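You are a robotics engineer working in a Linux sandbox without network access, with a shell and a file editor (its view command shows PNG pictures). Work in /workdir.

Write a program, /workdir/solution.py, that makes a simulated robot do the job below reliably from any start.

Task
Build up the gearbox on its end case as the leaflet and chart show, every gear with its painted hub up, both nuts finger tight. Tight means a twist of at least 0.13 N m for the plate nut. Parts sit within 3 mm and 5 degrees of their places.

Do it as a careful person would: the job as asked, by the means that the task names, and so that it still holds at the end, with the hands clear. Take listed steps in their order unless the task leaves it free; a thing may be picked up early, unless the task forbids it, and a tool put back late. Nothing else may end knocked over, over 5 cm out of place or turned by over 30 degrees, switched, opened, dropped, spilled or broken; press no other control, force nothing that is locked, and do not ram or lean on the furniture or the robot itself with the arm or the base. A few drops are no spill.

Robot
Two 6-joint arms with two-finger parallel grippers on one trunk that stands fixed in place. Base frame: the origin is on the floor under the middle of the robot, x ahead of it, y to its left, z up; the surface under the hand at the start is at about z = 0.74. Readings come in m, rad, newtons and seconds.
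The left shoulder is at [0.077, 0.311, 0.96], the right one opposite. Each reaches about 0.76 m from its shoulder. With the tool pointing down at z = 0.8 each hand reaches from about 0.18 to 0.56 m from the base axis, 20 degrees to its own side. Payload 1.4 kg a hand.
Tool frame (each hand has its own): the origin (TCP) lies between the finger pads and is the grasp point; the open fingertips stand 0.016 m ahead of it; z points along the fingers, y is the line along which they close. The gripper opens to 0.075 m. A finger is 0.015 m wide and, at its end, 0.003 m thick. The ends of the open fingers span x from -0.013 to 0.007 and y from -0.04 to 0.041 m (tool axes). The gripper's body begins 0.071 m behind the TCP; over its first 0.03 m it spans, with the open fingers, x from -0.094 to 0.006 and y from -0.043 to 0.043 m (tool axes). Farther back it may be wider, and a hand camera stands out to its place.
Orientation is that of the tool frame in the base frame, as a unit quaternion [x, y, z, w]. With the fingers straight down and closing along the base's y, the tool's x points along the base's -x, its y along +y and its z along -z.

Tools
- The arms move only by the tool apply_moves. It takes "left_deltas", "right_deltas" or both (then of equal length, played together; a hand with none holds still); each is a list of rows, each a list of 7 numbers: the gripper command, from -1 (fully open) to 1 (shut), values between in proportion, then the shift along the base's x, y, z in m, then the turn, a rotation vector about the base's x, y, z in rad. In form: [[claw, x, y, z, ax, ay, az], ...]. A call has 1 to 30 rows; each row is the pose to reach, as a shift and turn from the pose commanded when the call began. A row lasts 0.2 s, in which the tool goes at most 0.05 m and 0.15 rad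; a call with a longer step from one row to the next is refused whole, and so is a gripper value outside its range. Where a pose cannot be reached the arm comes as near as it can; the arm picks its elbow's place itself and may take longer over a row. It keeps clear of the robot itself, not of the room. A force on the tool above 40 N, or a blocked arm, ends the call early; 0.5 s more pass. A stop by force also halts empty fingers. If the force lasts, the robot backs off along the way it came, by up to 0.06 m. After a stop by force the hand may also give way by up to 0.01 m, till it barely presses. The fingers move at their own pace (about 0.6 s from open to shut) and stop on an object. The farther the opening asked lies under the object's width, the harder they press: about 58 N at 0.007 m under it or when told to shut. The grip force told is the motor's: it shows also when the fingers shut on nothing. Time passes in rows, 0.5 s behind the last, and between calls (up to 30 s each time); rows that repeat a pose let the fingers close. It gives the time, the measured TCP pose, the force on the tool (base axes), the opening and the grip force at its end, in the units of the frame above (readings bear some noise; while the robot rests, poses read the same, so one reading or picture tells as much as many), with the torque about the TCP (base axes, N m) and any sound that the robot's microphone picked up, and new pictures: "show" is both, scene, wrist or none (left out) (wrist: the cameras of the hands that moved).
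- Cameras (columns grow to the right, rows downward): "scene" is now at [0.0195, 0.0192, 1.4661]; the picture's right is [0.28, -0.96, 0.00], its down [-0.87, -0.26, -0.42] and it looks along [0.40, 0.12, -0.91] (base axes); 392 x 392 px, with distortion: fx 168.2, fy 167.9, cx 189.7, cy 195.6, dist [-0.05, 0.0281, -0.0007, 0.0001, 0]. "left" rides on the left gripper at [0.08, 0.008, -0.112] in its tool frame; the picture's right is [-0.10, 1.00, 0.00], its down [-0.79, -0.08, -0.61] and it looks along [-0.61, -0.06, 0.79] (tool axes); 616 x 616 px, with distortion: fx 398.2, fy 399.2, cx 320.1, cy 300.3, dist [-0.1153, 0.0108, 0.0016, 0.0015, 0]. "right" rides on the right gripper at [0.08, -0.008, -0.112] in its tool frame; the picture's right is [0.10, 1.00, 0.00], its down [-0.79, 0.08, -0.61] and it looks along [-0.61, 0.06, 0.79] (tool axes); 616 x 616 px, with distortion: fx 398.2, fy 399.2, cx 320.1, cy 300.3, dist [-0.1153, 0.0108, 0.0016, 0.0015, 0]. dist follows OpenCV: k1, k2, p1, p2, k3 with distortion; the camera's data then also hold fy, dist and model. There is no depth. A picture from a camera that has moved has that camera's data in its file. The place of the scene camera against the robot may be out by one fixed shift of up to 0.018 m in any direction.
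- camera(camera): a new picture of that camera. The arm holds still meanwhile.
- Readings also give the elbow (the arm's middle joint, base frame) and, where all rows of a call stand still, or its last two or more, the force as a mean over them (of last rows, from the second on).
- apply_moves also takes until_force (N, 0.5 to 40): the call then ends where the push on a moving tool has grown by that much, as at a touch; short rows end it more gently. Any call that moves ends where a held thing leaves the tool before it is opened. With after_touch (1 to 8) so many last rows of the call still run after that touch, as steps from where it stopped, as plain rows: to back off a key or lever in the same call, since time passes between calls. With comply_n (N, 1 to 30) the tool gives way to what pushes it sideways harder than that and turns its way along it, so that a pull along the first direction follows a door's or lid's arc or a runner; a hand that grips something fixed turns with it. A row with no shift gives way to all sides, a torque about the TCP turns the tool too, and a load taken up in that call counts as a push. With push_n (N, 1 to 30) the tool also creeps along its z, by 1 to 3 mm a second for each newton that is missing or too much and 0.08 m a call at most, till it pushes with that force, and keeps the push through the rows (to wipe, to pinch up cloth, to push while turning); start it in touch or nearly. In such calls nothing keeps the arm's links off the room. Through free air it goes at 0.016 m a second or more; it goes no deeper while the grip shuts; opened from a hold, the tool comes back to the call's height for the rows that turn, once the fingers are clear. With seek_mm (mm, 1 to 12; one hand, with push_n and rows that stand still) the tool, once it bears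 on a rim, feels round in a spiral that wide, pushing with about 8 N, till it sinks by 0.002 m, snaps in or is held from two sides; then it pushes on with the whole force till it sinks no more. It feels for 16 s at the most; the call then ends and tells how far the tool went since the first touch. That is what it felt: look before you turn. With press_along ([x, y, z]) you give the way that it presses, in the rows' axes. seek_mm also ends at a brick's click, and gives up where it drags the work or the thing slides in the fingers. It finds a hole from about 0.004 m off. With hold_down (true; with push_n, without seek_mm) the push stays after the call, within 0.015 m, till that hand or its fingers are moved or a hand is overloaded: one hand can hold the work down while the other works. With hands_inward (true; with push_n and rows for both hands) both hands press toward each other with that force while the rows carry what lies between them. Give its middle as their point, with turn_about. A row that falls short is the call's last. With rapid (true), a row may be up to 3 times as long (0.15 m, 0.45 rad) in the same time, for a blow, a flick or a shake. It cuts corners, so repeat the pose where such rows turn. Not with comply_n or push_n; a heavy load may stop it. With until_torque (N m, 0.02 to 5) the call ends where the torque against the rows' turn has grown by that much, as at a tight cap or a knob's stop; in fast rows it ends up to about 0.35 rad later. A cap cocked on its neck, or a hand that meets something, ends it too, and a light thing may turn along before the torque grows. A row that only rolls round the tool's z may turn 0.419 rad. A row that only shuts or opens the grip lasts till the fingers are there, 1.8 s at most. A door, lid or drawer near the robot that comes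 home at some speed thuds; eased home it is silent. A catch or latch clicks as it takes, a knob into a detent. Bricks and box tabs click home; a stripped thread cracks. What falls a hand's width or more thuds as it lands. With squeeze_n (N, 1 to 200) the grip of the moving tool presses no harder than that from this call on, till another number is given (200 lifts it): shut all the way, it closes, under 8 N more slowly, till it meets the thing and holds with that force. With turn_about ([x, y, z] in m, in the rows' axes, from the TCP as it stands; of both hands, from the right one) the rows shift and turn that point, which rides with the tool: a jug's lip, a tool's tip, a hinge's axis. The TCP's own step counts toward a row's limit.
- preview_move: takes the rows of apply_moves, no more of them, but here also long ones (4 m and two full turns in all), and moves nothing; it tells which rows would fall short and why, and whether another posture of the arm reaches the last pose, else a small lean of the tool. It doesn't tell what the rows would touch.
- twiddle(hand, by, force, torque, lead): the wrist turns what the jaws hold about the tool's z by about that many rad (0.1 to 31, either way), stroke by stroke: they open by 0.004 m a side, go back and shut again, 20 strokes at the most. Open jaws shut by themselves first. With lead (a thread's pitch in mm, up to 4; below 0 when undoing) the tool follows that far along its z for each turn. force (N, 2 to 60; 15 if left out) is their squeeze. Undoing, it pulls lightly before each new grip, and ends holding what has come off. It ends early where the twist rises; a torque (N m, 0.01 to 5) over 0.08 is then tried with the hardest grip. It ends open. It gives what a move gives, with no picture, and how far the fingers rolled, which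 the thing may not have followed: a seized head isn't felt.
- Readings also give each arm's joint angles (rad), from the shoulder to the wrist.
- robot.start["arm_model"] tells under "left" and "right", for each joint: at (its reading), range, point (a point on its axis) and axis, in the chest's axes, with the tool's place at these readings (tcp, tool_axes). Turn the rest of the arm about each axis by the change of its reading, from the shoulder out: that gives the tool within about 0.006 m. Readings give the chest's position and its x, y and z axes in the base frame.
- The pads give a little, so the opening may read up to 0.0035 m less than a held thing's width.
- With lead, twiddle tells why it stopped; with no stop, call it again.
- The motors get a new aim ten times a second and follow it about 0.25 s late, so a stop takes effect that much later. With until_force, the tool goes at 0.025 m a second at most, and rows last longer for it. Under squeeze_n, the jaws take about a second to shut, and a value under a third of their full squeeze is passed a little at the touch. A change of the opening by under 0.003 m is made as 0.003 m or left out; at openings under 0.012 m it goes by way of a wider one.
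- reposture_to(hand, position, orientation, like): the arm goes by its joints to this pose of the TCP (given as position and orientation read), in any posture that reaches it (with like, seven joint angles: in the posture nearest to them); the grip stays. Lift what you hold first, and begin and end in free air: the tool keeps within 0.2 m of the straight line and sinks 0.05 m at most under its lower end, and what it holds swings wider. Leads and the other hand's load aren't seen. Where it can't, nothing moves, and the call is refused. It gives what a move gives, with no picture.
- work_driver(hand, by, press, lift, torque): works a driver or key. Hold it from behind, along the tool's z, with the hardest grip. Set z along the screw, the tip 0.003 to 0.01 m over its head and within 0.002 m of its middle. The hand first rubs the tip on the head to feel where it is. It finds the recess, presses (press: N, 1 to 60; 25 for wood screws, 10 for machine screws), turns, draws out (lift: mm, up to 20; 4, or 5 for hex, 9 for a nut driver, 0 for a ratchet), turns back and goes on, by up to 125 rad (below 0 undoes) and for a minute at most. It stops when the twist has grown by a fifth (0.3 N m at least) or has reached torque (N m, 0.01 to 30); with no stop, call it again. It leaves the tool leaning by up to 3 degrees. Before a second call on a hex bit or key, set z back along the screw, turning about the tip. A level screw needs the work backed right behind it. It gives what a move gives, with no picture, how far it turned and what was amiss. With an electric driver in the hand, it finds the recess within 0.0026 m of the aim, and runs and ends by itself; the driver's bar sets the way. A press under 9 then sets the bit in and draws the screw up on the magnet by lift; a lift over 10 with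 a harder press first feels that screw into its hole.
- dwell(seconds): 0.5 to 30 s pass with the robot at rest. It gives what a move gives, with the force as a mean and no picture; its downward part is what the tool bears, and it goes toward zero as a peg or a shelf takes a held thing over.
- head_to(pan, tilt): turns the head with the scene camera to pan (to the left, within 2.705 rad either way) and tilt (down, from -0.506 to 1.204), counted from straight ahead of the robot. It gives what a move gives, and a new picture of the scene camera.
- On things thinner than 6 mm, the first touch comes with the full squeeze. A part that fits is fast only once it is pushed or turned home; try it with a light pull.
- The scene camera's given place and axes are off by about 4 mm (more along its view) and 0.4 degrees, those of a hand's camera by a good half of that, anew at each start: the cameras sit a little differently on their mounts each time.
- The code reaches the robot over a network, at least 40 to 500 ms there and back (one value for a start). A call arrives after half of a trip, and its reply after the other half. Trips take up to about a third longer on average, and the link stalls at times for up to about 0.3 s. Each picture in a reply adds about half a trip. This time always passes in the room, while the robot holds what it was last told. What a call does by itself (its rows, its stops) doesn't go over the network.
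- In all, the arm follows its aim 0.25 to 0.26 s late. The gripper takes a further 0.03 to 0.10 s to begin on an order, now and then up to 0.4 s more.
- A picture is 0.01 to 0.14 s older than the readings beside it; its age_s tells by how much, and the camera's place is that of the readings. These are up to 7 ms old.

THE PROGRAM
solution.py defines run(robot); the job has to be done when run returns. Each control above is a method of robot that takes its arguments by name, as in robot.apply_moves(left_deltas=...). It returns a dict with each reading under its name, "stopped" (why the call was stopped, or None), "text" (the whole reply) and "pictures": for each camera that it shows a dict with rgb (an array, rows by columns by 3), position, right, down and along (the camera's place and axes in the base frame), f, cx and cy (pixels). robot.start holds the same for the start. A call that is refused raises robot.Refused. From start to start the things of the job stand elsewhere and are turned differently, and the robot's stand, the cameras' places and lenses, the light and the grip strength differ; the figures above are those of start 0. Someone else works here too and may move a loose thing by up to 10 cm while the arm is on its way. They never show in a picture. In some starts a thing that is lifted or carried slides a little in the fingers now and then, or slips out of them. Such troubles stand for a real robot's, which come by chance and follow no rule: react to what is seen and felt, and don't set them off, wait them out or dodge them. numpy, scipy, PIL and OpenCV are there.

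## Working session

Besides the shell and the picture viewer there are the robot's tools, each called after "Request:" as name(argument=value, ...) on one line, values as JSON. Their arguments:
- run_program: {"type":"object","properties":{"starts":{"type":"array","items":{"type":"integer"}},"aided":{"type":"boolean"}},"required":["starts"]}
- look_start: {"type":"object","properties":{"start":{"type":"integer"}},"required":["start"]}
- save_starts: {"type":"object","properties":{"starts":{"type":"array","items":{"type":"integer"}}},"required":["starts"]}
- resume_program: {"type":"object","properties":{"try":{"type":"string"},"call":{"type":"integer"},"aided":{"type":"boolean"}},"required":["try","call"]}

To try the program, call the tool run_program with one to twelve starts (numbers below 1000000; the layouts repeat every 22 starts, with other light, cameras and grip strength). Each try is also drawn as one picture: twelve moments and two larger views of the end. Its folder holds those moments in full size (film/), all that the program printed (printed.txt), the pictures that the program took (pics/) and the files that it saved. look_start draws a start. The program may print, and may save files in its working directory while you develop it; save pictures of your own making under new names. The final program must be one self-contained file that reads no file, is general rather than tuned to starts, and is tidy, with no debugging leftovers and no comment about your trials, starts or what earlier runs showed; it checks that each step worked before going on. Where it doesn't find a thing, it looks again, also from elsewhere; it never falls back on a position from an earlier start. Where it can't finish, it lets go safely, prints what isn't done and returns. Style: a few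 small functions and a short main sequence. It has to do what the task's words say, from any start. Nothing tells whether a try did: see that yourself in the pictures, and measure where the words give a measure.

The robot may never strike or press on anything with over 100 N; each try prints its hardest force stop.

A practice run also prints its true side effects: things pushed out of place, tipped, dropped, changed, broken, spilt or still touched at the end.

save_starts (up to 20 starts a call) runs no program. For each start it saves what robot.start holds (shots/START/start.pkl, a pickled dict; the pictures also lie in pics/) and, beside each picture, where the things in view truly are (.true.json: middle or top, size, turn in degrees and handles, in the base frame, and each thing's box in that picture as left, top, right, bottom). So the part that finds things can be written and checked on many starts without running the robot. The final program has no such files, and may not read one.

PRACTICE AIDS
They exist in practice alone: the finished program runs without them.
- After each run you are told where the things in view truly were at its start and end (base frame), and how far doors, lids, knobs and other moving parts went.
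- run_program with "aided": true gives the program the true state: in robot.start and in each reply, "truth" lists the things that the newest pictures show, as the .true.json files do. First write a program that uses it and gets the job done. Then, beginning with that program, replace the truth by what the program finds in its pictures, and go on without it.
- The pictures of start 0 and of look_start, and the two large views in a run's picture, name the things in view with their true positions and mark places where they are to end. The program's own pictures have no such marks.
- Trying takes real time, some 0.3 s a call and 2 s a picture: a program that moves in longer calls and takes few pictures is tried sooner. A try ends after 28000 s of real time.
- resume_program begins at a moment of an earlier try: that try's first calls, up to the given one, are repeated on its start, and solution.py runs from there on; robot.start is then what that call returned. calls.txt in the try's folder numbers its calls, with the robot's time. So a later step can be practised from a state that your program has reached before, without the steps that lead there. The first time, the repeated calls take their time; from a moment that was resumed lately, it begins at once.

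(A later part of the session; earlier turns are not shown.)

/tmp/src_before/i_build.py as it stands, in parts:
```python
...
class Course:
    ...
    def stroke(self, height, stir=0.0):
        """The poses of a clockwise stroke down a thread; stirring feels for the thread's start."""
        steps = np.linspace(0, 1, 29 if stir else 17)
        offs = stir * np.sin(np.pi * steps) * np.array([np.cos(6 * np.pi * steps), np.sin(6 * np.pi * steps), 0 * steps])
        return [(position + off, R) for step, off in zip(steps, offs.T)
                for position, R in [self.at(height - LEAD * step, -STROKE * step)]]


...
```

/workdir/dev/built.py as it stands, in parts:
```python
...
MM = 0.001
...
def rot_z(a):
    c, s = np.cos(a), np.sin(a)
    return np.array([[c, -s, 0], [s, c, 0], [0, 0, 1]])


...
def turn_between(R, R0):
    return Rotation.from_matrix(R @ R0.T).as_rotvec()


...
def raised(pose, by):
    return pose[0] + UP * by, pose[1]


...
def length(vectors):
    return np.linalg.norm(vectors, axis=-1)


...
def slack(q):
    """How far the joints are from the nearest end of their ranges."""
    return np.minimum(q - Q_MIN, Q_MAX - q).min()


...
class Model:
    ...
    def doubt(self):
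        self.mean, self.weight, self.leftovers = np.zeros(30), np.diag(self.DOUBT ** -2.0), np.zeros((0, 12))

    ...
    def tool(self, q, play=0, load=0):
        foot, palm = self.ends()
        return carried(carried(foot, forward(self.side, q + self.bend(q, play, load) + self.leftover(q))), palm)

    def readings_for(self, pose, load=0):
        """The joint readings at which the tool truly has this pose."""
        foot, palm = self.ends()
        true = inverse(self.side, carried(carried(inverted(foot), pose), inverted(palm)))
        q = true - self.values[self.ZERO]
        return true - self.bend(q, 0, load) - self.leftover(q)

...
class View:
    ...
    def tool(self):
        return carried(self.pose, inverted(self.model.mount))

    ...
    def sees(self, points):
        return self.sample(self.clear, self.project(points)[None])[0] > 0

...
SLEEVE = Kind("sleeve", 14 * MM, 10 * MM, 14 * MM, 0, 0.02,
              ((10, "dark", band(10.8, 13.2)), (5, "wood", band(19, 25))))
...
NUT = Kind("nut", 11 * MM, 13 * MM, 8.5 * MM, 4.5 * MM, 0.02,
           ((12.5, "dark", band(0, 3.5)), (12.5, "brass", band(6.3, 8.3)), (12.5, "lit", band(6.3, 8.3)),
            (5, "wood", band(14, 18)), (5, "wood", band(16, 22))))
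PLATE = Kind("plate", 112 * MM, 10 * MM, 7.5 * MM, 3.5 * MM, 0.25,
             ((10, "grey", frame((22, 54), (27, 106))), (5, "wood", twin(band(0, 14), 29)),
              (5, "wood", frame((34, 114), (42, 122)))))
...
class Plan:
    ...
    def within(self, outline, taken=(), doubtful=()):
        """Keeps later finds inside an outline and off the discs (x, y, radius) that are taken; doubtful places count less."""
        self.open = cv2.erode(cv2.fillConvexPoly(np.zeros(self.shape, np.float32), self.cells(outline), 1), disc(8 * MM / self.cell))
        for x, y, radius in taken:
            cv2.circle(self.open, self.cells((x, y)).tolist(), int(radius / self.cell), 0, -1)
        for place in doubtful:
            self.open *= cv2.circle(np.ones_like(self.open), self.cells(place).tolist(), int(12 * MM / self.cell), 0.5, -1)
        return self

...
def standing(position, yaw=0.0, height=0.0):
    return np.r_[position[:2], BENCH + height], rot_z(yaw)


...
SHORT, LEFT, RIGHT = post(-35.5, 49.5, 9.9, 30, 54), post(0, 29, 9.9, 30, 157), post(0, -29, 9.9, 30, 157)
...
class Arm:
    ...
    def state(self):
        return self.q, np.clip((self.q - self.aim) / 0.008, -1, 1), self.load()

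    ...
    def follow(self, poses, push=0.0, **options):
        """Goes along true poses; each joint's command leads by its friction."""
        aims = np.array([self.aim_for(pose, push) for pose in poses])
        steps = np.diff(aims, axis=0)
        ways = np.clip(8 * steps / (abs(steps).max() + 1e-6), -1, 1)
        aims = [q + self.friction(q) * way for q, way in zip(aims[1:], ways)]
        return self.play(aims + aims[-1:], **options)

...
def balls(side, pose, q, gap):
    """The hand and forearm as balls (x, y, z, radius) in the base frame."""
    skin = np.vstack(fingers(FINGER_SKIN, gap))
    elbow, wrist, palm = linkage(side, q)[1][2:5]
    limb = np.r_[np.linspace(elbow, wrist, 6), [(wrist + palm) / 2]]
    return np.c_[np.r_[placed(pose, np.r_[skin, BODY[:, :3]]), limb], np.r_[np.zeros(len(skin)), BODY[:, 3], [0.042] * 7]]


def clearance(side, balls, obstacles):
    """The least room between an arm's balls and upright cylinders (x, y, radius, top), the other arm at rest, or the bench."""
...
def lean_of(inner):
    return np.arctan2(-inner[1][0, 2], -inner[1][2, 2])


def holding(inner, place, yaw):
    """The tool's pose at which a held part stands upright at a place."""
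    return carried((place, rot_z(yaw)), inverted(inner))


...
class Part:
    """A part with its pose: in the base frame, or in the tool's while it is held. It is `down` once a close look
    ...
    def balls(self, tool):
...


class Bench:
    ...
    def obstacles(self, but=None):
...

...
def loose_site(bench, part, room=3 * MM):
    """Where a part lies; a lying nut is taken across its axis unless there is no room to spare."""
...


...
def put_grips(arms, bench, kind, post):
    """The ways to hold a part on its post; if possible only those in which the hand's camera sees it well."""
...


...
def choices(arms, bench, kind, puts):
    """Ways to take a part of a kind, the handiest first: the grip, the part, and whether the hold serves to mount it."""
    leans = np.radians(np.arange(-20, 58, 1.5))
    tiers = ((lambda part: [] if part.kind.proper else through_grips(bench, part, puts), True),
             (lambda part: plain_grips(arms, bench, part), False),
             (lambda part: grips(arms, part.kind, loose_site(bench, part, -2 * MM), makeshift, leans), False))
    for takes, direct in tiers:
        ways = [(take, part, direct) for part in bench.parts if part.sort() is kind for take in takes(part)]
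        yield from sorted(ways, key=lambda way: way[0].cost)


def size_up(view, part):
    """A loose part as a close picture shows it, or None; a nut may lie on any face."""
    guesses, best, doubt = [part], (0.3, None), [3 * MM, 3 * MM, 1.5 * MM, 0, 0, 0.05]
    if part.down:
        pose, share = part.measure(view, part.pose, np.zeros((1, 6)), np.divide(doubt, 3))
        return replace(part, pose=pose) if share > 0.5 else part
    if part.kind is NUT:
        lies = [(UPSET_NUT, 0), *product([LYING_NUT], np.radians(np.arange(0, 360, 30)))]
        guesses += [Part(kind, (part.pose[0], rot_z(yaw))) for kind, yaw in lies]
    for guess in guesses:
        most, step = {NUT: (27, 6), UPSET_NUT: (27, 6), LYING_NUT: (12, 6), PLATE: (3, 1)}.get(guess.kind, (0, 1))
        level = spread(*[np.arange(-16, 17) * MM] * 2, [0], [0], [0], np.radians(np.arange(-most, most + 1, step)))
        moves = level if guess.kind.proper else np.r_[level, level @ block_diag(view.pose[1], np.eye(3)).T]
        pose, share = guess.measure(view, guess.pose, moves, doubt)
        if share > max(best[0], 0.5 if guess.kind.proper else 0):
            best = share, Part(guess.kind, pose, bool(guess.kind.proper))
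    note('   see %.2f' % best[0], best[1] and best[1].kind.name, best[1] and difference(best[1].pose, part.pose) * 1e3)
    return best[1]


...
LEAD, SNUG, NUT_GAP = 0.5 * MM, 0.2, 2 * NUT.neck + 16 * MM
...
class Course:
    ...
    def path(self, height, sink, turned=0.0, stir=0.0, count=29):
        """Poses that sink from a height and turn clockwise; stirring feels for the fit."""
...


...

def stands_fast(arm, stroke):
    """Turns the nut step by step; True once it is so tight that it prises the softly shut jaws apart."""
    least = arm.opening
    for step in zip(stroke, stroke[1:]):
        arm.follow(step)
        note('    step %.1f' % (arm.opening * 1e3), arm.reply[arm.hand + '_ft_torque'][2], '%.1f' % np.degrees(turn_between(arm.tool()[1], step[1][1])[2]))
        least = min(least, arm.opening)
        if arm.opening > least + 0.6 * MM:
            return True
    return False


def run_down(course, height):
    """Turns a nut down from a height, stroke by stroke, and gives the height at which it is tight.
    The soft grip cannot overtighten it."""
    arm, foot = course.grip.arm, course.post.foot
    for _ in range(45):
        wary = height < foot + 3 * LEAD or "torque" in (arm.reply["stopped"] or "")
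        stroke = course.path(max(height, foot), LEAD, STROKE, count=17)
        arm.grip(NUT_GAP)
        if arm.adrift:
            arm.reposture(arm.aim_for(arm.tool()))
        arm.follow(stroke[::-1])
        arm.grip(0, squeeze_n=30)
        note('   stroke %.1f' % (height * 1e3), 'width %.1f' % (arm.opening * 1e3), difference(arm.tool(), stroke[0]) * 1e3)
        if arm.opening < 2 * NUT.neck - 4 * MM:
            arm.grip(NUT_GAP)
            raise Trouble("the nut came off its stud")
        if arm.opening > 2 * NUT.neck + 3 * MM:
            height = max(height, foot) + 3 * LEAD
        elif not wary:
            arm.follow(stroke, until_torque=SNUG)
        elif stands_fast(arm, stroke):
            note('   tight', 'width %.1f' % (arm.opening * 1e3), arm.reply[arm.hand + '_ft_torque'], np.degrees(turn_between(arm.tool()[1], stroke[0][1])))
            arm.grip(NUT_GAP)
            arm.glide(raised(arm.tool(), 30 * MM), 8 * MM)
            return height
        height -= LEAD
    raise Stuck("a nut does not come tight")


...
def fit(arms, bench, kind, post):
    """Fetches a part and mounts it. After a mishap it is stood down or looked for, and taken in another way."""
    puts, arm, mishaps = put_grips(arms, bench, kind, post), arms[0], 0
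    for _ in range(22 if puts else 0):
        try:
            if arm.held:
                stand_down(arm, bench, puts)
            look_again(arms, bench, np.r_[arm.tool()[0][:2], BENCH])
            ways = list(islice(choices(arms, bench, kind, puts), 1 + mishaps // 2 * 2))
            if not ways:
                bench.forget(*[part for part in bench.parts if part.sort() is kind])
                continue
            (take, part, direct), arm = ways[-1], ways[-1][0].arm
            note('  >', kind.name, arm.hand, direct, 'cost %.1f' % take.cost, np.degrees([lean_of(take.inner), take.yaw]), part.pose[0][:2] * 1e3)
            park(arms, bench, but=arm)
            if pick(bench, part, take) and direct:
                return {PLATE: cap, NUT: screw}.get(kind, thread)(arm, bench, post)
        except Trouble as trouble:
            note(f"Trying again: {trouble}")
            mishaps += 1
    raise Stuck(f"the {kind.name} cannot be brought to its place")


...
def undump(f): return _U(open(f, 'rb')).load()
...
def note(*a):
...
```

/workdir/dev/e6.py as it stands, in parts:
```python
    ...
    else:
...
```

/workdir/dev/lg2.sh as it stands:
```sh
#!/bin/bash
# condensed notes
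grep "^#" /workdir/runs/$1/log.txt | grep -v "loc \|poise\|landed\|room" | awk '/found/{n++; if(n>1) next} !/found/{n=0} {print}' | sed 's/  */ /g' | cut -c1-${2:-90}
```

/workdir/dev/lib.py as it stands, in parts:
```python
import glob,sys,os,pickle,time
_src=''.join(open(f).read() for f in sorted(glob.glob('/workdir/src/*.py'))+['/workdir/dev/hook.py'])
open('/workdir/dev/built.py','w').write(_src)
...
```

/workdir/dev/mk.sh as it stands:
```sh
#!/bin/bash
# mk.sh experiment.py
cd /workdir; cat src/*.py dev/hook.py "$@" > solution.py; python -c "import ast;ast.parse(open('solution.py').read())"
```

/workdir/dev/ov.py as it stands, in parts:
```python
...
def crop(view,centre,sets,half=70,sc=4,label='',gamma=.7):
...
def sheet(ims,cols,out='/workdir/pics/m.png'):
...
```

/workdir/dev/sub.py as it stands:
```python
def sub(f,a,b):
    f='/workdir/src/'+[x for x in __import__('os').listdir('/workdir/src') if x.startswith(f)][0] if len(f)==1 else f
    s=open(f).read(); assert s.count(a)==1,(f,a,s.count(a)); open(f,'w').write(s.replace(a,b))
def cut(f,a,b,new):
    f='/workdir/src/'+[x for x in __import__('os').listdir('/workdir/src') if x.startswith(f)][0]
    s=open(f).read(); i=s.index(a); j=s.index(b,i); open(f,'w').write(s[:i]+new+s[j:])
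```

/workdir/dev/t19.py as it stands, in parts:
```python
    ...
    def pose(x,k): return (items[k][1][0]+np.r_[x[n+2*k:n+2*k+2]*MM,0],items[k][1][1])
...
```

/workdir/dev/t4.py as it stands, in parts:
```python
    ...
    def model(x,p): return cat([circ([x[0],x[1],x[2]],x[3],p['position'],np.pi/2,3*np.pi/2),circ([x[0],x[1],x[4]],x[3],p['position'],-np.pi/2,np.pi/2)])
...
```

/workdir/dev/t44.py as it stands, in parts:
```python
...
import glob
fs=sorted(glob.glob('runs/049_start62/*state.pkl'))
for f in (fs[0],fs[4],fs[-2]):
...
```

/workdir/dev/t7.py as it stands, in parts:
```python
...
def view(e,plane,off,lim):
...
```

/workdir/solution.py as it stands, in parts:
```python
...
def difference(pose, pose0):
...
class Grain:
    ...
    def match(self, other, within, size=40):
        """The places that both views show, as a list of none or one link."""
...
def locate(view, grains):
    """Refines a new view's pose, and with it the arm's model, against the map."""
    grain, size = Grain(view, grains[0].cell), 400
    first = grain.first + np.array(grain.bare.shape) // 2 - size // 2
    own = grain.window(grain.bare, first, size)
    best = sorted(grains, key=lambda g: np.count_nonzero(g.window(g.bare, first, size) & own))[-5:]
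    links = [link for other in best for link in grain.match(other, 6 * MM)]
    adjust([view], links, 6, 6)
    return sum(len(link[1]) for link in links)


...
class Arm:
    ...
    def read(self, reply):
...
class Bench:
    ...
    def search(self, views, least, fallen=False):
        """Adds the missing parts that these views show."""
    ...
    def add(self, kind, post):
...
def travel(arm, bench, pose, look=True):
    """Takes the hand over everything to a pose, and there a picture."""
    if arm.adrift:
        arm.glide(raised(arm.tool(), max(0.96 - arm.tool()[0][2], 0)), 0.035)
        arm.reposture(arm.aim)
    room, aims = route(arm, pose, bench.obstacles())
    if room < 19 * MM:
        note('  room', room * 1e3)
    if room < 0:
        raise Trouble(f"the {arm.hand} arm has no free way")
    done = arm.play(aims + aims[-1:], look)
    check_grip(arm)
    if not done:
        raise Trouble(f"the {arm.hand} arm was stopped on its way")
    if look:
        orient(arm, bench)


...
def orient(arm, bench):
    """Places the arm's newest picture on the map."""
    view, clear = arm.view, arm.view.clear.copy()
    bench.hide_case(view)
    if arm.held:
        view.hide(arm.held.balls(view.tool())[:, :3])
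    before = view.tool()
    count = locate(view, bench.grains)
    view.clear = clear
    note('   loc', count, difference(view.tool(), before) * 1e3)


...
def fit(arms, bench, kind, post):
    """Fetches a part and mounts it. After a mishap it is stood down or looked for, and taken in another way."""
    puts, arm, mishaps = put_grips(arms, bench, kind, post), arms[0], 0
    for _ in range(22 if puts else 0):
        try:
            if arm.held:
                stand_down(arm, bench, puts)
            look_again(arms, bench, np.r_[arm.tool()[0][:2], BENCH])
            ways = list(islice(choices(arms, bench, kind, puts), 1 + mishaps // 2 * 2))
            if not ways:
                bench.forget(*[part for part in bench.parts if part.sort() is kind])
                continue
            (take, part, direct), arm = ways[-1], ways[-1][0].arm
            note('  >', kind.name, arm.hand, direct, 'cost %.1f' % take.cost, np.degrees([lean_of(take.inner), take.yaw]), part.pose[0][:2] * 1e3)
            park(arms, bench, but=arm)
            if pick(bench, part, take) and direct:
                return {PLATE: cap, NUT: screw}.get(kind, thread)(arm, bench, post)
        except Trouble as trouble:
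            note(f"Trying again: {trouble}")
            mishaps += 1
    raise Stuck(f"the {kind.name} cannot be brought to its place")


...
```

```bash
cd /workdir/dev && python - <<'E'
from sub import *
sub('h','''        guesses += [Part(kind, (part.pose[0], rot_z(yaw))) for kind, yaw in lies]
''','''        guesses += [Part(kind, (part.pose[0], rot_z(yaw))) for kind, yaw in lies]
    if part.kind is PLATE:
        guesses += [Part(PLATE, raised(part.pose, z * MM)) for z in (-4, 4, 8)]
        doubt[3:5] = 0.01, 0.01
''')
E
cd /workdir && cat > dev/t46.py <<'E'
import sys; sys.path.insert(0,'/workdir/dev')
from lib import *
import built, glob
built.VERBOSE=True
for f in sorted(glob.glob('runs/04[89]_start*/k*_see.pkl')):
    v,part=undump(f)
    if part.kind is PLATE:
        t=time.time(); print(f[5:],end=' '); size_up(v,part)
print(time.time()-t)
E
python dev/t46.py 2>&1 | sed 's/  */ /g' | tail -70
```

```text
049_start54/k331_see.pkl see 0.93 plate [ 0.67 -0.23 -0.58 -3.52 -1.3 -20.51]
049_start55/k321_see.pkl see 0.80 plate [ 1.29 0.58 -0.42 -7.77 -2.35 -7.3 ]
049_start56/k322_see.pkl see 0.87 plate [ 11.15 -1.15 4.35 1.38 -14.29 -13.82]
049_start56/k328_see.pkl see 0.30 None None
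049_start56/k331_see.pkl see 0.30 None None
049_start56/k334_see.pkl see 0.30 None None
049_start56/k337_see.pkl see 0.30 None None
049_start56/k366_see.pkl see 0.30 None None
049_start56/k397_see.pkl see 0.30 None None
049_start56/k403_see.pkl see 0.84 plate [ -3.83 -12.99 -0.55 -0.1 -2.05 37.44]
049_start56/k404_see.pkl see 0.87 plate [ 0.29 1.25 0.5 1.1 -0.85 1.86]
049_start56/k417_see.pkl see 0.82 plate [ 2.6 0.97 -0.55 5.92 -2.51 1.13]
049_start56/k427_see.pkl see 0.80 plate [ 1.09 -0.61 -0.11 7.19 1.5 -2.05]
049_start56/k436_see.pkl see 0.78 plate [ 0.12 0.02 -0.38 8.83 0.52 2.95]
049_start56/k445_see.pkl see 0.74 plate [ 0.26 0.82 -0.62 6.12 -0.52 4.48]
049_start56/k457_see.pkl see 0.78 plate [ 0.12 -1.07 -0.31 -6.03 -0.98 -10.93]
049_start56/k467_see.pkl see 0.80 plate [-0.04 0.03 -0.13 2.83 -4.91 0.49]
049_start56/k477_see.pkl see 0.67 plate [ 1.45 -0.12 -0.76 0.55 -9.73 12. ]
049_start56/k487_see.pkl see 0.72 plate [ 0.37 -0.08 -0.11 1.66 -2.61 -3.25]
049_start56/k497_see.pkl see 0.69 plate [ 1.12 0. -0.21 0.14 -8.04 -4.21]
049_start57/k317_see.pkl see 0.84 plate [ 0.73 1.12 -0.32 3.03 1.67 9.9 ]
049_start57/k333_see.pkl see 0.80 plate [ 0.21 3.69 0.91 10. -0.93 13.94]
049_start57/k355_see.pkl see 0.77 plate [ 0.26 -1.29 -0.12 0.73 -7.45 7.29]
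049_start58/k339_see.pkl see 0.79 plate [ 0.56 -0.26 -0.33 0.86 -4.32 -1.71]
049_start58/k359_see.pkl see 0.79 plate [ 1.84 0.29 -0.45 0.2 -3.51 4.88]
049_start59/k317_see.pkl see 0.83 plate [ 0.46 -0.25 -0.26 -5.89 -0.97 22.49]
049_start61/k312_see.pkl see 0.75 plate [ -0.11 -0.69 -0.2 9.85 -0.93 -26.97]
049_start61/k328_see.pkl see 0.85 plate [ 1.45 -0.29 -0.28 0.07 -2.92 3.54]
049_start63/k328_see.pkl see 0.80 plate [ 0.71 -0.14 -0.54 -8.67 0.43 -17.97]
049_start66/k289_see.pkl see 0.83 plate [ 0.34 -0.9 -0.22 -1.33 -5.85 13.48]
049_start67/k381_see.pkl see 0.75 plate [ 1.58 -0.22 -0.2 6.9 0.15 8.31]
049_start67/k399_see.pkl see 0.91 plate [ 0.71 1.67 -0.38 -3.34 -1.44 4.04]
1.3392791748046875
```

```bash
cd /workdir && grep -n "stroke\|tight\|left the tool\|step" runs/049_start54/log.txt | sed 's/  */ /g' | awk '/step/{printf "%s/%s/%s ", $3,$4,$5; next} {print ""; printf "%s :: ", substr($0,1,110)}' | grep -v "stroke 1[56][5-9]\|stroke 16" | cut -c1-420 | head -40
```

```text
232:111 347.9 apply_moves {'left_deltas': 13, 'show': 'none'} stopped in row 7 (left hand): the held thing lef :: 
857:# stroke 154.5 width 16.2 [-0.2 1. -0. -0.9 2.8 2.2] :: 
862:# stroke 154.0 width 16.2 [-0.2 2.2 -0.8 -4.7 4.4 6.6] :: 16.2/0.06/0.9 16.2/0.06/0.8 16.2/0.07/0.8 16.2/0.08/0.9 16.2/0.08/1.0 16.2/0.09/0.7 16.2/0.07/0.7 16.2/0.05/0.2 16.2/0.09/0.8 16.2/0.07/0.7 16.2/0.09/0.8 16.2/0.07/0.6 16.2/0.11/0.5 16.2/0.04/0.7 16.2/0.07/0.7 16.2/0.04/0.7 
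898:# stroke 153.5 width 16.2 [ 0.1 1.6 -0.2 -2.8 1. 2.8] :: 16.2/0.1/1.2 16.2/0.08/0.6 16.2/0.04/0.6 16.2/0.06/0.8 16.2/0.06/1.0 16.2/0.05/1.0 16.2/0.06/0.7 16.2/0.08/0.7 16.2/0.1/1.0 16.2/0.12/0.9 16.2/0.07/0.7 16.2/0.17/0.7 16.2/0.2/1.4 16.2/0.26/1.5 16.2/0.35/1.8 16.2/0.3/1.8 
934:# stroke 153.0 width 16.5 [ 0.1 1.9 -0.2 -1.6 2.4 7.7] :: 16.5/0.37/2.2 16.5/0.51/2.6 17.2/0.41/2.3 
941:# tight width 17.2 [0.02, 0.05, 0.41] [ -0.1 -0.6 -20.2] :: 
1064:# stroke 154.5 width 15.8 [ 2.4 1.1 1.1 -3.3 0.9 10.8] :: 
1069:# stroke 154.0 width 15.8 [ 2.3 1.5 0. -5.7 -0.7 7.6] :: 15.8/0.07/0.8 15.8/0.08/0.9 15.8/0.06/0.7 15.8/0.08/1.0 15.8/0.07/0.9 15.8/0.08/0.9 15.8/0.05/0.5 15.8/0.09/0.7 15.8/0.04/0.6 15.8/0.05/0.4 15.8/0.06/0.3 15.8/0.02/0.3 15.8/0.08/0.2 15.8/0.08/0.2 15.8/0.1/0.5 15.8/0.08/0.1 
1105:# stroke 153.5 width 15.8 [ 3. 1.5 1.1 -5. -3.4 7.9] :: 15.8/0.02/0.8 15.8/0.05/0.9 15.8/0.03/0.8 15.8/0.09/0.7 15.8/0.04/0.5 15.8/0.09/0.5 15.8/0.04/0.5 15.8/0.05/0.7 15.8/0.06/0.7 15.8/0.05/0.6 15.8/0.04/0.3 15.8/0.06/0.7 15.8/0.04/0.3 15.8/0.03/0.4 15.8/0.06/0.3 15.8/0.08/0.3 
1141:# stroke 153.0 width 15.8 [ 3.3 2.1 1.7 -5.9 -1.4 9.1] :: 15.8/0.08/1.0 15.8/0.08/1.1 15.8/0.18/1.6 16.2/0.32/1.9 16.2/0.43/2.4 16.8/0.29/1.4 
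1154:# tight width 16.8 [0.17, 0.01, 0.29] [ 0.5 -0.7 -43.6] :: 
1162:# stroke 153.0 width 17.5 [ 0.8 3.2 -0.5 -0.1 3.5 5.4] :: 16.5/-0.03/0.1 16.2/0.41/1.9 16.8/0.49/2.9 17.5/0.4/2.0 
1171:# tight width 17.5 [0.11, 0.17, 0.4] [ 0.5 -0.9 -28. ] :: 
1179:# stroke 153.0 width 18.5 [ 2.2 1.6 0.6 -4.9 0.4 6.7] :: 18.2/-0.01/0.8 16.8/0.02/0.4 16.2/0.12/0.6 16.2/0.15/1.5 16.2/0.29/2.1 16.5/0.26/2.1 
1192:680 1722.2 apply_moves {'left_deltas': 2, 'show': 'none'} stopped in row 2 (left hand): the held thing le :: 0.0/-0.01/0.3 0.0/0.0/0.6 0.0/0.03/0.6 0.0/0.09/0.5 0.0/0.04/-0.5 0.0/0.04/0.1 0.0/0.01/0.0 0.0/0.02/-0.1 0.0/0.06/-0.2 0.0/0.03/-0.3 
1216:# stroke 152.5 width 18.5 [ 2.3 1.4 0.7 -3.3 -1.7 8.8] :: 18.5/0.14/1.5 17.8/0.08/0.9 16.5/-0.05/-0.0 16.2/0.15/0.8 16.5/0.43/2.4 16.8/0.32/2.3 17.2/0.27/1.6 
1231:# tight width 17.2 [0.1, 0.03, 0.27] [ 0.8 -0.7 -50.9] :: 
1239:# stroke 152.5 width 18.5 [ 2.6 1. 0.9 -5.5 3.1 6.4] :: 18.2/0.13/1.3 17.2/0.01/0.3 16.5/0.09/0.9 16.2/0.17/1.4 16.2/0.34/2.1 16.5/0.26/2.2 
1252:714 1774.6 apply_moves {'left_deltas': 2, 'show': 'none'} stopped in row 2 (left hand): the held thing le :: 0.0/0.0/0.2 0.0/0.01/0.2 0.0/0.05/0.4 0.0/0.01/0.1 0.0/0.03/-0.2 0.0/0.05/0.1 0.0/0.04/-0.2 0.0/0.06/0.0 0.0/0.05/-0.2 0.0/0.03/-0.2 
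1276:# stroke 152.0 width 18.5 [ 2.5 1.1 0.1 -5.5 3.1 6.4] :: 18.5/0.15/1.6 17.2/-0.06/0.3 16.5/0.04/0.6 16.2/0.17/1.5 16.2/0.38/2.3 16.5/0.28/2.2 
1289:734 1801.9 apply_moves {'left_deltas': 2, 'show': 'none'} stopped in row 2 (left hand): the held thing le :: 0.0/0.02/0.5 
1291:735 1802.6 apply_moves {'left_deltas': 3, 'show': 'none'} stopped in row 1 (left hand): the held thing le :: 0.0/0.02/7.0 0.0/0.01/0.4 0.0/0.01/0.2 0.0/0.03/0.1 0.0/0.03/-0.1 0.0/0.02/-0.1 0.0/0.03/-0.2 0.0/0.03/-0.2 0.0/0.04/-0.5 
1313:# stroke 151.5 width 18.5 [ 2.2 1.6 -0.1 -4.2 1.9 7.6] :: 18.5/0.17/1.7 18.2/0.08/1.3 16.8/-0.01/0.0 16.2/0.06/0.5 16.2/0.41/2.5 16.8/0.36/2.2 17.2/0.28/1.3 
1328:# tight width 17.2 [0.12, 0.03, 0.28] [ 0.6 -0.9 -51.2] :: 
1336:# stroke 151.5 width 18.5 [ 2.6 1. 1.1 -7.6 -0.3 6.3] :: 18.5/0.16/1.6 18.2/0.02/1.2 16.8/-0.04/-0.1 16.2/0.12/0.6 16.2/0.37/2.6 16.8/0.39/2.3 17.2/0.26/1.4 
1351:# tight width 17.2 [0.11, 0.03, 0.26] [ 0.7 -0.7 -51.1] :: 
```

```bash
cd /workdir && python dev/t44.py
```

```text
runs/049_start62/k018_state.pkl 0 [685.02  42.71 740.  ] [502.57 149.35 740.  ]
left
[[  2.83   1.98  45.   -22.41 472.27]
 [ -0.96  53.33  49.5  -47.41 494.92]
 [ -0.99  22.23  46.5  -37.41 481.82]
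 [ -1.08 172.49  46.5  -22.41 614.66]
 [ -1.08 169.33  46.5  -24.91 611.74]]
right
[[ -8.18 114.74  57.    13.5  534.74]
 [ -9.39  38.94  55.5   16.   458.94]
 [ -9.92  27.8   54.    28.5  447.8 ]
 [ -9.92  22.3   54.    31.   442.3 ]
 [ -9.92  20.42  54.    26.   440.42]]
runs/049_start62/k072_state.pkl 4 [685.02  42.71 740.  ] [502.57 149.35 740.  ]
left
[[ -0.96   9.23  49.5  -47.41 454.74]
 [ -2.42  31.22  46.5   -9.91 488.12]
 [ -2.88  23.76  48.   -42.41 474.97]
 [ -3.4  107.72  49.5  -44.91 543.6 ]
 [ -3.93  88.47  55.5  -57.41 508.47]]
right
[[ -8.18 114.74  57.    13.5  534.74]
 [ -9.39  38.94  55.5   16.   458.94]
 [ -9.92  27.8   54.    28.5  447.8 ]
 [ -9.92  22.3   54.    31.   442.3 ]
 [ -9.92  20.42  54.    26.   440.42]]
runs/049_start62/k200_state.pkl 12 [685.02  42.71 740.  ] [502.57 149.35 740.  ]
left
[[ -0.96  62.85  49.5  -47.41 499.89]
 [ -0.99  33.85  46.5  -37.41 487.42]
 [ -1.08  28.85  46.5   -7.41 483.14]
 [ -2.42  82.93  46.5   -9.91 530.18]
 [ -2.88  74.83  48.   -42.41 517.21]]
right
[[ -8.18  91.33  57.    13.5  511.33]
 [ -9.39   7.43  55.5   16.   427.43]
 [-11.03 142.21  57.    16.   562.21]
 [-11.96 231.56  58.5   16.   651.56]
 [-11.96 192.44  58.5   13.5  612.44]]
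```

```bash
cd /workdir/dev && python - <<'E'
from sub import *
sub('h','loose_site(bench, part, -2 * MM)','loose_site(bench, part, -5 * MM)')
sub('d','int(12 * MM / self.cell), 0.5, -1)','int(12 * MM / self.cell), 0.65, -1)')
sub('i','range(22 if puts else 0)','range(30 if puts else 0)')
sub('i','''                return {PLATE: cap, NUT: screw}.get(kind, thread)(arm, bench, post)
''','''                return {PLATE: cap, NUT: screw}.get(kind, thread)(arm, bench, post)
            if arm.held:
                mishaps = 0
''')
cut('i','def stands_fast','def run_down','''def stands_fast(arm, stroke):
    """Turns the nut step by step; True once it is so tight that it prises the softly shut jaws apart, or off itself."""
    least, twist = arm.opening, 0.0
    for step in zip(stroke, stroke[1:]):
        arm.follow(step)
        note('    step %.1f' % (arm.opening * 1e3), arm.reply[arm.hand + '_ft_torque'][2], '%.1f' % np.degrees(turn_between(arm.tool()[1], step[1][1])[2]))
        least, twist = min(least, arm.opening), max(twist, arm.reply[arm.hand + "_ft_torque"][2])
        if arm.opening < NUT.neck:
            return twist > 1.25 * SNUG
        if arm.opening > least + 0.6 * MM:
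            return True
    return False


''')
E
cd /workdir && cat > dev/t47.py <<'E'
import sys; sys.path.insert(0,'/workdir/dev')
from lib import *
import glob
fs=sorted(glob.glob('runs/049_start62/*state.pkl'))
for f in (fs[0],fs[4],fs[8],fs[-2]):
    arms,bench=undump(f)
    print(f,len(bench.built),[p.pose[0][:2]*1e3 for p in bench.parts if p.kind is SLEEVE])
    part=min((p for p in bench.parts if p.kind is SLEEVE),key=lambda p:length(p.pose[0][:2]-(.688,.041)))
    part.pose=standing((.688,.041),0)
    bench.parts=[p for p in bench.parts if p.kind is not SLEEVE or p is part]
    puts=put_grips(arms,bench,SLEEVE,LEFT)
    for take,p,d in islice(choices(arms,bench,SLEEVE,puts),4):
        arm=take.arm; pose=holding(take.inner,p.pose[0],take.yaw); q=arm.model.readings_for(pose); B=balls(arm.side,pose,q,40*MM); O=bench.obstacles(p)
        r=[clearance(arm.side,B,O[k:k+1]) for k in range(len(O))]; k=np.argmin(r)
        rb=[clearance(arm.side,np.tile(B[j],(9,1)),O) for j in range(len(B))]; j=np.argmin(rb)
        print(arm.hand,'%.1f'%take.cost,np.degrees([lean_of(take.inner),take.yaw]),'%.1f'%(min(r)*1e3),O[k]*1e3,j,len(B),B[j]*1e3,'slack %.3f'%slack(q))
E
python dev/t47.py; dev/lg2.sh 049_start62 120 | tail -32
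```

```text
runs/049_start62/k018_state.pkl 0 [array([ 535.15, -178.52]), array([ 352.05, -135.62]), array([344.62, -55.42]), array([685.02,  42.71])]
left 3.6 [ 46.   -22.41] 0.2 [520.51  73.83  40.    21.  ] 425 436 [542.91  90.02 775.23  14.  ] slack 0.154
left 5.0 [ 47.5  -22.41] -3.7 [520.51  73.83  40.    21.  ] 425 436 [542.19  90.32 771.3   14.  ] slack 0.264
left 5.4 [ 49.   -44.91] -2.6 [522.56 148.8   40.    21.  ] 425 436 [571.68 142.84 767.36  14.  ] slack 0.113
runs/049_start62/k072_state.pkl 4 [array([ 535.15, -178.52]), array([ 352.05, -135.62]), array([344.62, -55.42]), array([685.02,  42.71])]
left 5.7 [ 47.5  -37.41] -3.6 [521.54 111.32  40.    21.  ] 425 436 [559.92 126.38 771.3   14.  ] slack 0.127
left 5.9 [ 49.   -44.91] -2.6 [522.56 148.8   40.    21.  ] 425 436 [571.68 142.84 767.36  14.  ] slack 0.078
runs/049_start62/k123_state.pkl 8 [array([ 535.15, -178.52]), array([685.02,  42.71])]
left 5.4 [ 49.   -44.91] -2.6 [522.56 148.8   40.    21.  ] 425 436 [571.68 142.84 767.36  14.  ] slack 0.108
left 5.5 [ 47.5  -37.41] -3.6 [521.54 111.32  40.    21.  ] 425 436 [559.92 126.38 771.3   14.  ] slack 0.152
runs/049_start62/k200_state.pkl 12 [array([685.02,  42.71])]
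left 5.3 [ 49.   -44.91] -2.6 [522.56 148.8   40.    21.  ] 425 436 [571.68 142.84 767.36  14.  ] slack 0.117
left 5.5 [ 47.5  -37.41] -3.6 [521.54 111.32  40.    21.  ] 425 436 [559.92 126.38 771.3   14.  ] slack 0.159
# > sleeve left False cost 3.5 [ 46. -45.4] [673.5 40.7]
# see 1.00 sleeve [15. 0.4 -0.5 -0. -0. 0. ]
# found sleeve 0.46 [490.7 351.9 740. ]
# > sleeve left False cost 1.3 [35.5 51.9] [490.7 351.9]
# see 0.49 sleeve [ 1.5 2.9 7.6 0. -0. 0. ]
# down [-3. -2.1 -4. -6.9 7.7 -4.2] width 0.0 [-0.5, -0.3, 1.9]
# Trying again: the sleeve was not gripped well
# found sleeve 0.60 [676.9 51.8 740. ]
# > sleeve left False cost 3.4 [ 46. -44.4] [676.9 51.8]
# see 0.97 sleeve [ 11.4 -10.7 -0.5 -0. -0. 0. ]
# found sleeve 0.42 [673.4 44.3 740. ]
# > sleeve left False cost 3.7 [ 47.5 -52.6] [673.4 44.3]
# see 0.92 sleeve [14.5 -2. 0.4 0. 0. 0. ]
# found sleeve 0.41 [673.4 40.7 740. ]
# > sleeve left False cost 4.4 [ 49. -52.9] [673.4 40.7]
# see 0.97 sleeve [14.7 0.8 -0.1 0. 0. 0. ]
# found sleeve 0.41 [673.4 40.7 740. ]
# > sleeve left False cost 4.4 [ 49. -52.9] [673.4 40.7]
# see 1.00 sleeve [14.6 0.5 -0.3 0. 0. -0. ]
# found sleeve 0.42 [673.4 40.6 740. ]
# > sleeve left False cost 4.4 [ 49. -52.9] [673.4 40.6]
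# see 1.00 sleeve [14.6 0.8 -0.2 0. 0. -0. ]
# found sleeve 0.42 [673.4 40.6 740. ]
# > sleeve left False cost 4.4 [ 49. -52.9] [673.4 40.6]
# see 1.00 sleeve [14.7 0.7 -0.2 -0. 0. 0. ]
# found sleeve 0.41 [673.4 40.6 740. ]
# > sleeve left False cost 4.4 [ 49. -52.9] [673.4 40.6]
# see 0.92 sleeve [14.6 1. -0.1 0. 0. -0. ]
# found sleeve 0.42 [673.4 40.7 740. ]
# > sleeve left False cost 4.4 [ 49. -52.9] [673.4 40.7]
# see 1.00 sleeve [14.7 0.6 -0.2 0. 0. -0. ]
# STUCK the sleeve cannot be brought to its place
```

```bash
cd /workdir && cat dev/t41.py; python dev/t41.py 2>&1 | tail -40 | cut -c1-170; ls -d runs/04* | tr '\n' ' '
```

```text
import glob,re,numpy as np,sys
for f in sorted(sum([glob.glob(f'/workdir/runs/{r}_*/log.txt') for r in sys.argv[1:]],[])):
    L=open(f).read().split('\n'); out=[]; kind=None; lifts=0
    for i,l in enumerate(L):
        m=re.match(r'#   > (.*?) (left|right) (\w+) cost \S+ \[ *(\S+)',l)
        if m: kind=m.group(1)[:6]+' l'+m.group(4).rstrip('.')
        if l.startswith('#    down'):
            t0=float(L[i-1].split()[1]); n0=int(L[i-1].split()[0]); lifts+=1; dz=float(re.findall(r'-?\d+\.\d*',l)[2])
        if l.startswith('#    held'):
            v=[float(x) for x in re.findall(r'-?\d+\.\d*',l)]
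            if v[0]>.45 and (np.hypot(v[1],v[3])>2.8 or abs(v[5])>70): out.append('slide %s (%.0f %.0f %.0f)'%(kind,v[1],v[3],v[5]))
        if 'left the tool' in l and l[0]!='#':
            out.append('OUT %s call+%d row %s t%.1f dz%.1f'%(kind,int(l.split()[0])-n0,re.search(r'row (\d+)',l).group(1),float(l.split()[1])-t0,dz))
    print(f[14:25],lifts,' | '.join(out))
runs/040_start0 runs/040_start15 runs/040_start3 runs/040_start6 runs/041_start15 runs/041_start3 runs/041_start6 runs/042_start23 runs/042_start37 runs/042_start44 runs/042_start45 runs/042_start46 runs/042_start47 runs/042_start48 runs/042_start49 runs/042_start50 runs/042_start51 runs/042_start52 runs/042_start53 runs/043_start44 runs/044_start44 runs/045_start44 runs/046_start47 runs/047_start23 runs/048_start47 runs/049_start54 runs/049_start55 runs/049_start56 runs/049_start57 runs/049_start58 runs/049_start59 runs/049_start60 runs/049_start61 runs/049_start62 runs/049_start63 runs/049_start66 runs/049_start67 
```

```bash
cd /workdir && python dev/t41.py 03? 042 049 2>&1 | cut -c1-200; dev/lg2.sh 049_start60 120 | sed -n 1,45p
```

```text
030_start14 2 slide None (5 -2 22)
031_start14 0 
032_start13 2 
032_start14 16 slide yellow l48 (4 -1 13) | slide white  l44 (0 2 72) | slide orange l25 (4 -0 2) | slide yellow l30 (5 -0 3) | slide sleeve l25 (3 1 -20) | slide green  l25 (3 -0 2) | slide green  l2
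032_start15 10 slide red ge l25 (3 0 -4) | slide sleeve l25 (-0 5 -45)
032_start16 23 slide sleeve l25 (-4 2 -25) | slide brass  l35 (0 0 -86) | slide bearin l44 (-8 9 -51) | slide plate l-10 (-3 -1 6) | slide nut l51 (-2 3 87)
032_start18 23 slide yellow l54 (2 1 50) | slide red ge l35 (5 4 -55) | slide white  l40 (0 4 -26) | slide brass  l25 (4 2 -24) | slide sleeve l30 (0 5 -36) | slide yellow l25 (3 -0 10) | slide sleeve
032_start3/ 20 slide brass  l35 (-0 -1 -74) | slide sleeve l30 (-1 5 -32) | slide brass  l35 (0 1 -164) | slide sleeve l44 (0 5 -33) | slide bearin l44 (-8 4 203) | slide bearin l44 (-6 0 351)
032_start7/ 22 slide sleeve l25 (-3 4 -37) | slide nut l54 (-3 3 24) | OUT nut l54 call+105 row 29 t362.9 dz0.3 | OUT nut l54 call+119 row 28 t404.8 dz0.3 | OUT nut l54 call+126 row 27 t425.9 dz0.3 | 
032_start9/ 26 slide yellow l48 (5 -2 165) | slide red ge l30 (4 1 2) | slide brass  l35 (0 1 -74) | slide brass  l25 (3 -0 -0) | slide sleeve l25 (-0 6 -44) | slide sleeve l44 (0 3 -136) | slide slee
033_start16 4 OUT nut l20 call+84 row 25 t267.0 dz0.9
034_start16 0 OUT None call+-74 row 2 t317.1 dz0.9
035_start22 23 
035_start23 27 slide sleeve l35 (-0 0 -166) | OUT sleeve l25 call+1 row 7 t3.7 dz-0.6 | slide brass  l35 (1 0 -76) | slide nut l30 (-5 -2 -19) | OUT nut l30 call+1 row 6 t2.2 dz-1.0
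035_start24 26 OUT sleeve l35 call+1 row 9 t3.9 dz-0.8
035_start25 25 
035_start26 27 
035_start27 33 OUT sleeve l25 call+1 row 7 t2.3 dz-0.0 | OUT bearin l25 call+1 row 5 t1.9 dz0.0 | OUT plate l40 call+1 row 30 t8.9 dz1.6 | OUT plate l10 call+1 row 5 t1.9 dz-0.3
035_start28 21 slide bearin l35 (2 2 -20)
035_start30 26 OUT brass  l30 call+1 row 7 t3.5 dz0.3 | slide sleeve l30 (0 3 34) | OUT plate l30 call+1 row 5 t2.5 dz-1.4
035_start31 28 slide yellow l54 (4 -1 65) | slide red ge l30 (4 1 -5) | slide white  l35 (4 1 -3) | slide yellow l25 (3 -1 4) | slide sleeve l25 (3 1 -4) | slide blue g l25 (3 1 4) | slide green  l25 
035_start33 28 slide sleeve l30 (1 1 -138) | slide brass  l30 (1 0 -144) | slide bearin l30 (1 -0 -155)
036_start29 30 OUT red ge l25 call+1 row 6 t2.5 dz1.3 | OUT white  l30 call+1 row 9 t3.6 dz-0.8 | slide orange l25 (4 6 11) | OUT blue g l25 call+1 row 8 t2.6 dz0.7 | OUT plate l51 call+1 row 28 t8.5 
036_start32 28 slide bearin l35 (-0 1 -118) | OUT bearin l20 call+1 row 5 t2.2 dz0.3 | OUT bearin l20 call+1 row 6 t2.3 dz0.4
036_start34 27 slide white  l35 (-2 2 -16)
036_start35 3 slide red ge l25 (2 5 2) | OUT red ge l25 call+3 row 9 t11.1 dz1.8
036_start36 27 slide brass  l35 (0 0 -81)
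036_start37 20 slide yellow l44 (6 -0 15) | slide yellow l44 (3 -2 177) | slide yellow l44 (4 -1 11) | slide yellow l44 (1 -2 98) | OUT red ge l30 call+1 row 9 t3.2 dz0.4 | slide red ge l30 (4 -0 -12)
036_start38 27 slide yellow l44 (4 -0 -3) | slide bearin l35 (-0 1 -166) | slide bearin l20 (4 -0 5) | slide nut l20 (3 -1 6)
036_start39 27 slide sleeve l25 (-2 2 -27)
036_start40 29 slide red ge l35 (4 5 -26) | OUT sleeve l30 call+1 row 11 t3.1 dz-0.6 | OUT orange l25 call+1 row 6 t2.2 dz1.2
036_start41 27 slide brass  l35 (-0 0 -130) | OUT brass  l25 call+1 row 8 t2.7 dz1.2 | OUT green  l25 call+1 row 9 t2.6 dz2.4
037_start0/ 1 
037_start12 1 
037_start15 1 
037_start3/ 1 
037_start6/ 1 
037_start9/ 1 
038_start0/ 1 
038_start15 1 
038_start3/ 1 
038_start6/ 1 
038_start9/ 1 
039_start0/ 8 
039_start15 12 
039_start3/ 9 
039_start6/ 1 
039_start9/ 4 
042_start23 22 slide sleeve l25 (-2 3 -41)
042_start37 26 slide yellow l44 (4 -1 5) | slide red ge l30 (5 1 -13) | slide white  l35 (3 -0 3) | slide brass  l25 (4 0 5) | slide orange l25 (3 -1 6) | slide sleeve l25 (3 1 -15) | slide blue g l25
042_start44 20 slide red ge l35 (3 4 -2) | slide orange l25 (4 5 -14)
042_start45 26 OUT brass  l35 call+1 row 6 t2.9 dz0.1 | slide brass  l35 (3 3 -68)
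042_start46 23 slide sleeve l35 (-1 2 -184)
042_start47 28 slide yellow l54 (1 -1 77) | OUT white  l35 call+1 row 6 t2.6 dz-0.7 | OUT brass  l30 call+1 row 6 t2.4 dz-0.1 | slide sleeve l25 (-1 3 -42) | OUT blue g l25 call+1 row 7 t2.5 dz1.4 | s
042_start48 26 
042_start49 30 OUT sleeve l44 call+1 row 27 t7.6 dz-0.9 | OUT nut l35 call+1 row 17 t5.7 dz5.8
042_start50 21 
042_start51 26 
042_start52 23 
042_start53 30 slide brass  l35 (0 1 -91) | slide brass  l35 (2 1 -127) | OUT sleeve l20 call+1 row 9 t4.4 dz-0.5 | OUT bearin l25 call+1 row 6 t2.2 dz0.3 | OUT nut l20 call+1 row 7 t2.3 dz-0.3
049_start54 26 OUT yellow l25 call+1 row 7 t2.4 dz1.1 | slide brass  l35 (1 0 -113) | OUT nut l20 call+140 row 2 t321.3 dz1.7 | OUT nut l20 call+174 row 2 t373.7 dz1.7 | OUT nut l20 call+194 row 2 t40
049_start55 26 slide nut l35 (-1 4 -69)
049_start56 32 OUT plate l25 call+1 row 5 t3.8 dz0.2 | OUT plate l10 call+1 row 14 t5.2 dz1.6
049_start57 29 slide red ge l25 (4 6 -7) | slide yellow l30 (3 -1 6) | OUT plate l35 call+1 row 7 t4.2 dz-0.6
049_start58 28 slide brass  l35 (0 1 -84) | slide bearin l35 (0 -0 -106)
049_start59 27 OUT yellow l20 call+1 row 8 t2.5 dz1.3 | OUT green  l25 call+1 row 7 t2.5 dz0.7 | slide green  l25 (2 3 -18) | OUT nut l25 call+2 row 5 t8.7 dz2.3
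049_start60 3 slide yellow l44 (3 -0 21) | slide red ge l35 (4 1 8) | OUT white  l35 call+1 row 8 t3.2 dz-1.9
049_start61 27 
049_start62 14 slide sleeve l25 (1 3 -28)
049_start63 25 slide yellow l51 (5 -0 101) | slide sleeve l25 (2 2 -11) | slide brass  l35 (1 -0 -127) | slide bearin l20 (4 -0 13)
049_start66 24 
049_start67 33 slide yellow l54 (2 -1 71) | slide brass  l35 (2 0 -71) | OUT orange l25 call+1 row 6 t2.2 dz1.2 | OUT orange l25 call+1 row 5 t2.3 dz1.7 | OUT orange l20 call+1 row 6 t2.4 dz1.3 | OUT 
# found plate 0.93 [364. 18.3 740. ]
# > yellow gear left True cost 2.2 [44. 34.9] [399.1 536.2]
# see 1.00 yellow gear [-0.5 -0. 0.2 -0. 0. -0. ]
# down [ 1. 1.8 0. -2.1 -1.8 1. ] width 28.6 [-2.6, -1.2, 0.9]
# held 0.70 [ 2.8 0.1 -0.5 -3.2 21.4 3.2]
# case 0.61 [-2. -0.3 -0.6 0.7 0.4 0.2]
# at [-0.3 -0.5 -4.1 -1.4 15.8 1.9]
# on [ -1. 1. -11.2 -0.4 2.3 3.5] [0.9, -0.7, 0.0]
# low [ 0.1 -0.2 -0. 0.9 -0.8 -1.2] [-2.3, 0.9, 0.7]
# seat 0.97 [ 0.9 -0.3 0.8 0. 0. 0. ]
# > red gear left True cost 1.7 [35. 41.2] [521.5 704.6]
# see 1.00 red gear [ 0.1 0. -0.2 -0. 0. 0. ]
# down [-0. -1. -1.2 -5.8 6.5 0.2] width 29.2 [-3.2, -2.0, 1.3]
# held 0.98 [ 3.7 -0.1 0.6 0.3 8.4 -0.2]
# case 0.84 [-4.1 2. 0.6 5.3 7.2 -1.2]
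# at [ 0.8 -0.1 -4.7 4.5 12.2 0.2]
# on [ 0.4 0.7 -10.9 -4.6 -1.2 2.4] [2.0, -2.3, -3.3]
# low [ 0.9 -0.3 -0.1 -3.7 2.1 0.9] [-0.2, 0.5, -2.4]
# seat 0.17 [-0.1 -0. 0. 0. 0. -0. ]
# > white gear left True cost 1.8 [35. 15.5] [576.1 443.1]
# see 0.93 white gear [-0.8 -0.5 0.6 0. -0. -0. ]
# down [-1.1 -0.3 -1.9 -5.8 9.9 0.3] width 33.8 [-4.1, -0.5, 1.8]
# Trying again: the white gear slipped out
# found upset white gear 0.30 [329.4 149.3 740. ]
# > white gear right False cost 3.1 [43. 42.7] [328.1 124.8]
# see 0.30 None None
# Trying again: the upset white gear is not where it seemed to be
# found upset white gear 0.19 [329.4 136.3 740. ]
# STUCK the white gear cannot be brought to its place
```

```bash
cd /workdir/dev && python - <<'E'
from sub import *
sub('h','''    if room < 19 * MM:
        note('  room', room * 1e3)
''','''    note('  room %.0f' % (room * 1e3))
''')
sub('h','''    before = view.tool()
    count = locate(view, bench.grains)
    view.clear = clear
    note('   loc', count, difference(view.tool(), before) * 1e3)
''','''    locate(view, bench.grains)
    view.clear = clear
''')
sub('c','''    links = [link for other in best for link in grain.match(other, 6 * MM)]
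    adjust([view], links, 6, 6)
    return sum(len(link[1]) for link in links)
''','''    adjust([view], [link for other in best for link in grain.match(other, 6 * MM)], 6, 6)
''')
E
cat >> hook.py <<'E'
_locate, _adjust, _L = locate, adjust, [0]
def adjust(views, links, *a):
    _L[0] = sum(len(l[1]) for l in links); return _adjust(views, links, *a)
def locate(view, grains):
    before = view.tool(); _locate(view, grains)
    note('   loc', _L[0], difference(view.tool(), before) * 1e3)
E
cat > fin.py <<'E'
import glob,re,ast,sys
parts=[open(f).read().rstrip('\n') for f in sorted(glob.glob('/workdir/src/*.py'))]
s='\n\n\n'.join(parts)+'\n'
s=s.replace('note(f"Trying','print(f"Trying')
s=''.join(l for l in s.splitlines(True) if not re.match(r'\s*(note|keep)\(',l))
assert not re.search(r'\b(note|keep)\(',s); ast.parse(s)
out=sys.argv[1] if len(sys.argv)>1 else '/workdir/solution.py'
open(out,'w').write(s); print(s.count('\n'),'lines, longest',max(map(len,s.split('\n'))))
E
cd /workdir; python dev/fin.py /tmp/final.py; python -m pyflakes /tmp/final.py 2>&1 | head; python - <<'E'
import ast,re,collections
s=open('/tmp/final.py').read(); t=ast.parse(s)
names=set()
for n in ast.walk(t):
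    if isinstance(n,(ast.FunctionDef,ast.ClassDef)): names.add(n.name)
    if isinstance(n,ast.Name) and isinstance(n.ctx,ast.Store): names.add(n.id)
    if isinstance(n,ast.alias): names.add(n.asname or n.name)
    if isinstance(n,ast.Attribute) and isinstance(n.ctx,ast.Store): names.add(n.attr)
print([n for n in names if len(re.findall(r'\b'+n+r'\b',s))<2])
E
dev/mk.sh dev/e6.py
```

```text
1803 lines, longest 138
python3.13: No module named pyflakes
[]
```

```bash
cd /workdir && ls -la runs/049_start60/*look.pkl | head -5; cat > dev/t48.py <<'E'
import sys; sys.path.insert(0,'/workdir/dev')
from lib import *
from ov import *
import glob
fs=sorted(glob.glob('runs/049_start60/k*_look.pkl'),key=os.path.getsize)
views,bench=undump(fs[-1]); print(fs[-1],len(views))
c=np.array([.583,.466,.757])
ims=[crop(v,c,[],half=50,sc=4,label=str(i)) for i,v in enumerate(views) if v.sees(c[None])[0]]
print(len(ims)); sheet(ims[:6],3)
E
python dev/t48.py
```

```text
-rw-r--r-- 1 agent agent 3068164 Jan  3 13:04 runs/049_start60/k056_look.pkl
-rw-r--r-- 1 agent agent 7628614 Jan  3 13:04 runs/049_start60/k059_look.pkl
-rw-r--r-- 1 agent agent 3068863 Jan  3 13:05 runs/049_start60/k061_look.pkl
-rw-r--r-- 1 agent agent 7637872 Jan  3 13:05 runs/049_start60/k069_look.pkl
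-rw-r--r-- 1 agent agent 3069836 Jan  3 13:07 runs/049_start60/k087_look.pkl
runs/049_start60/k489_look.pkl 5
2
```

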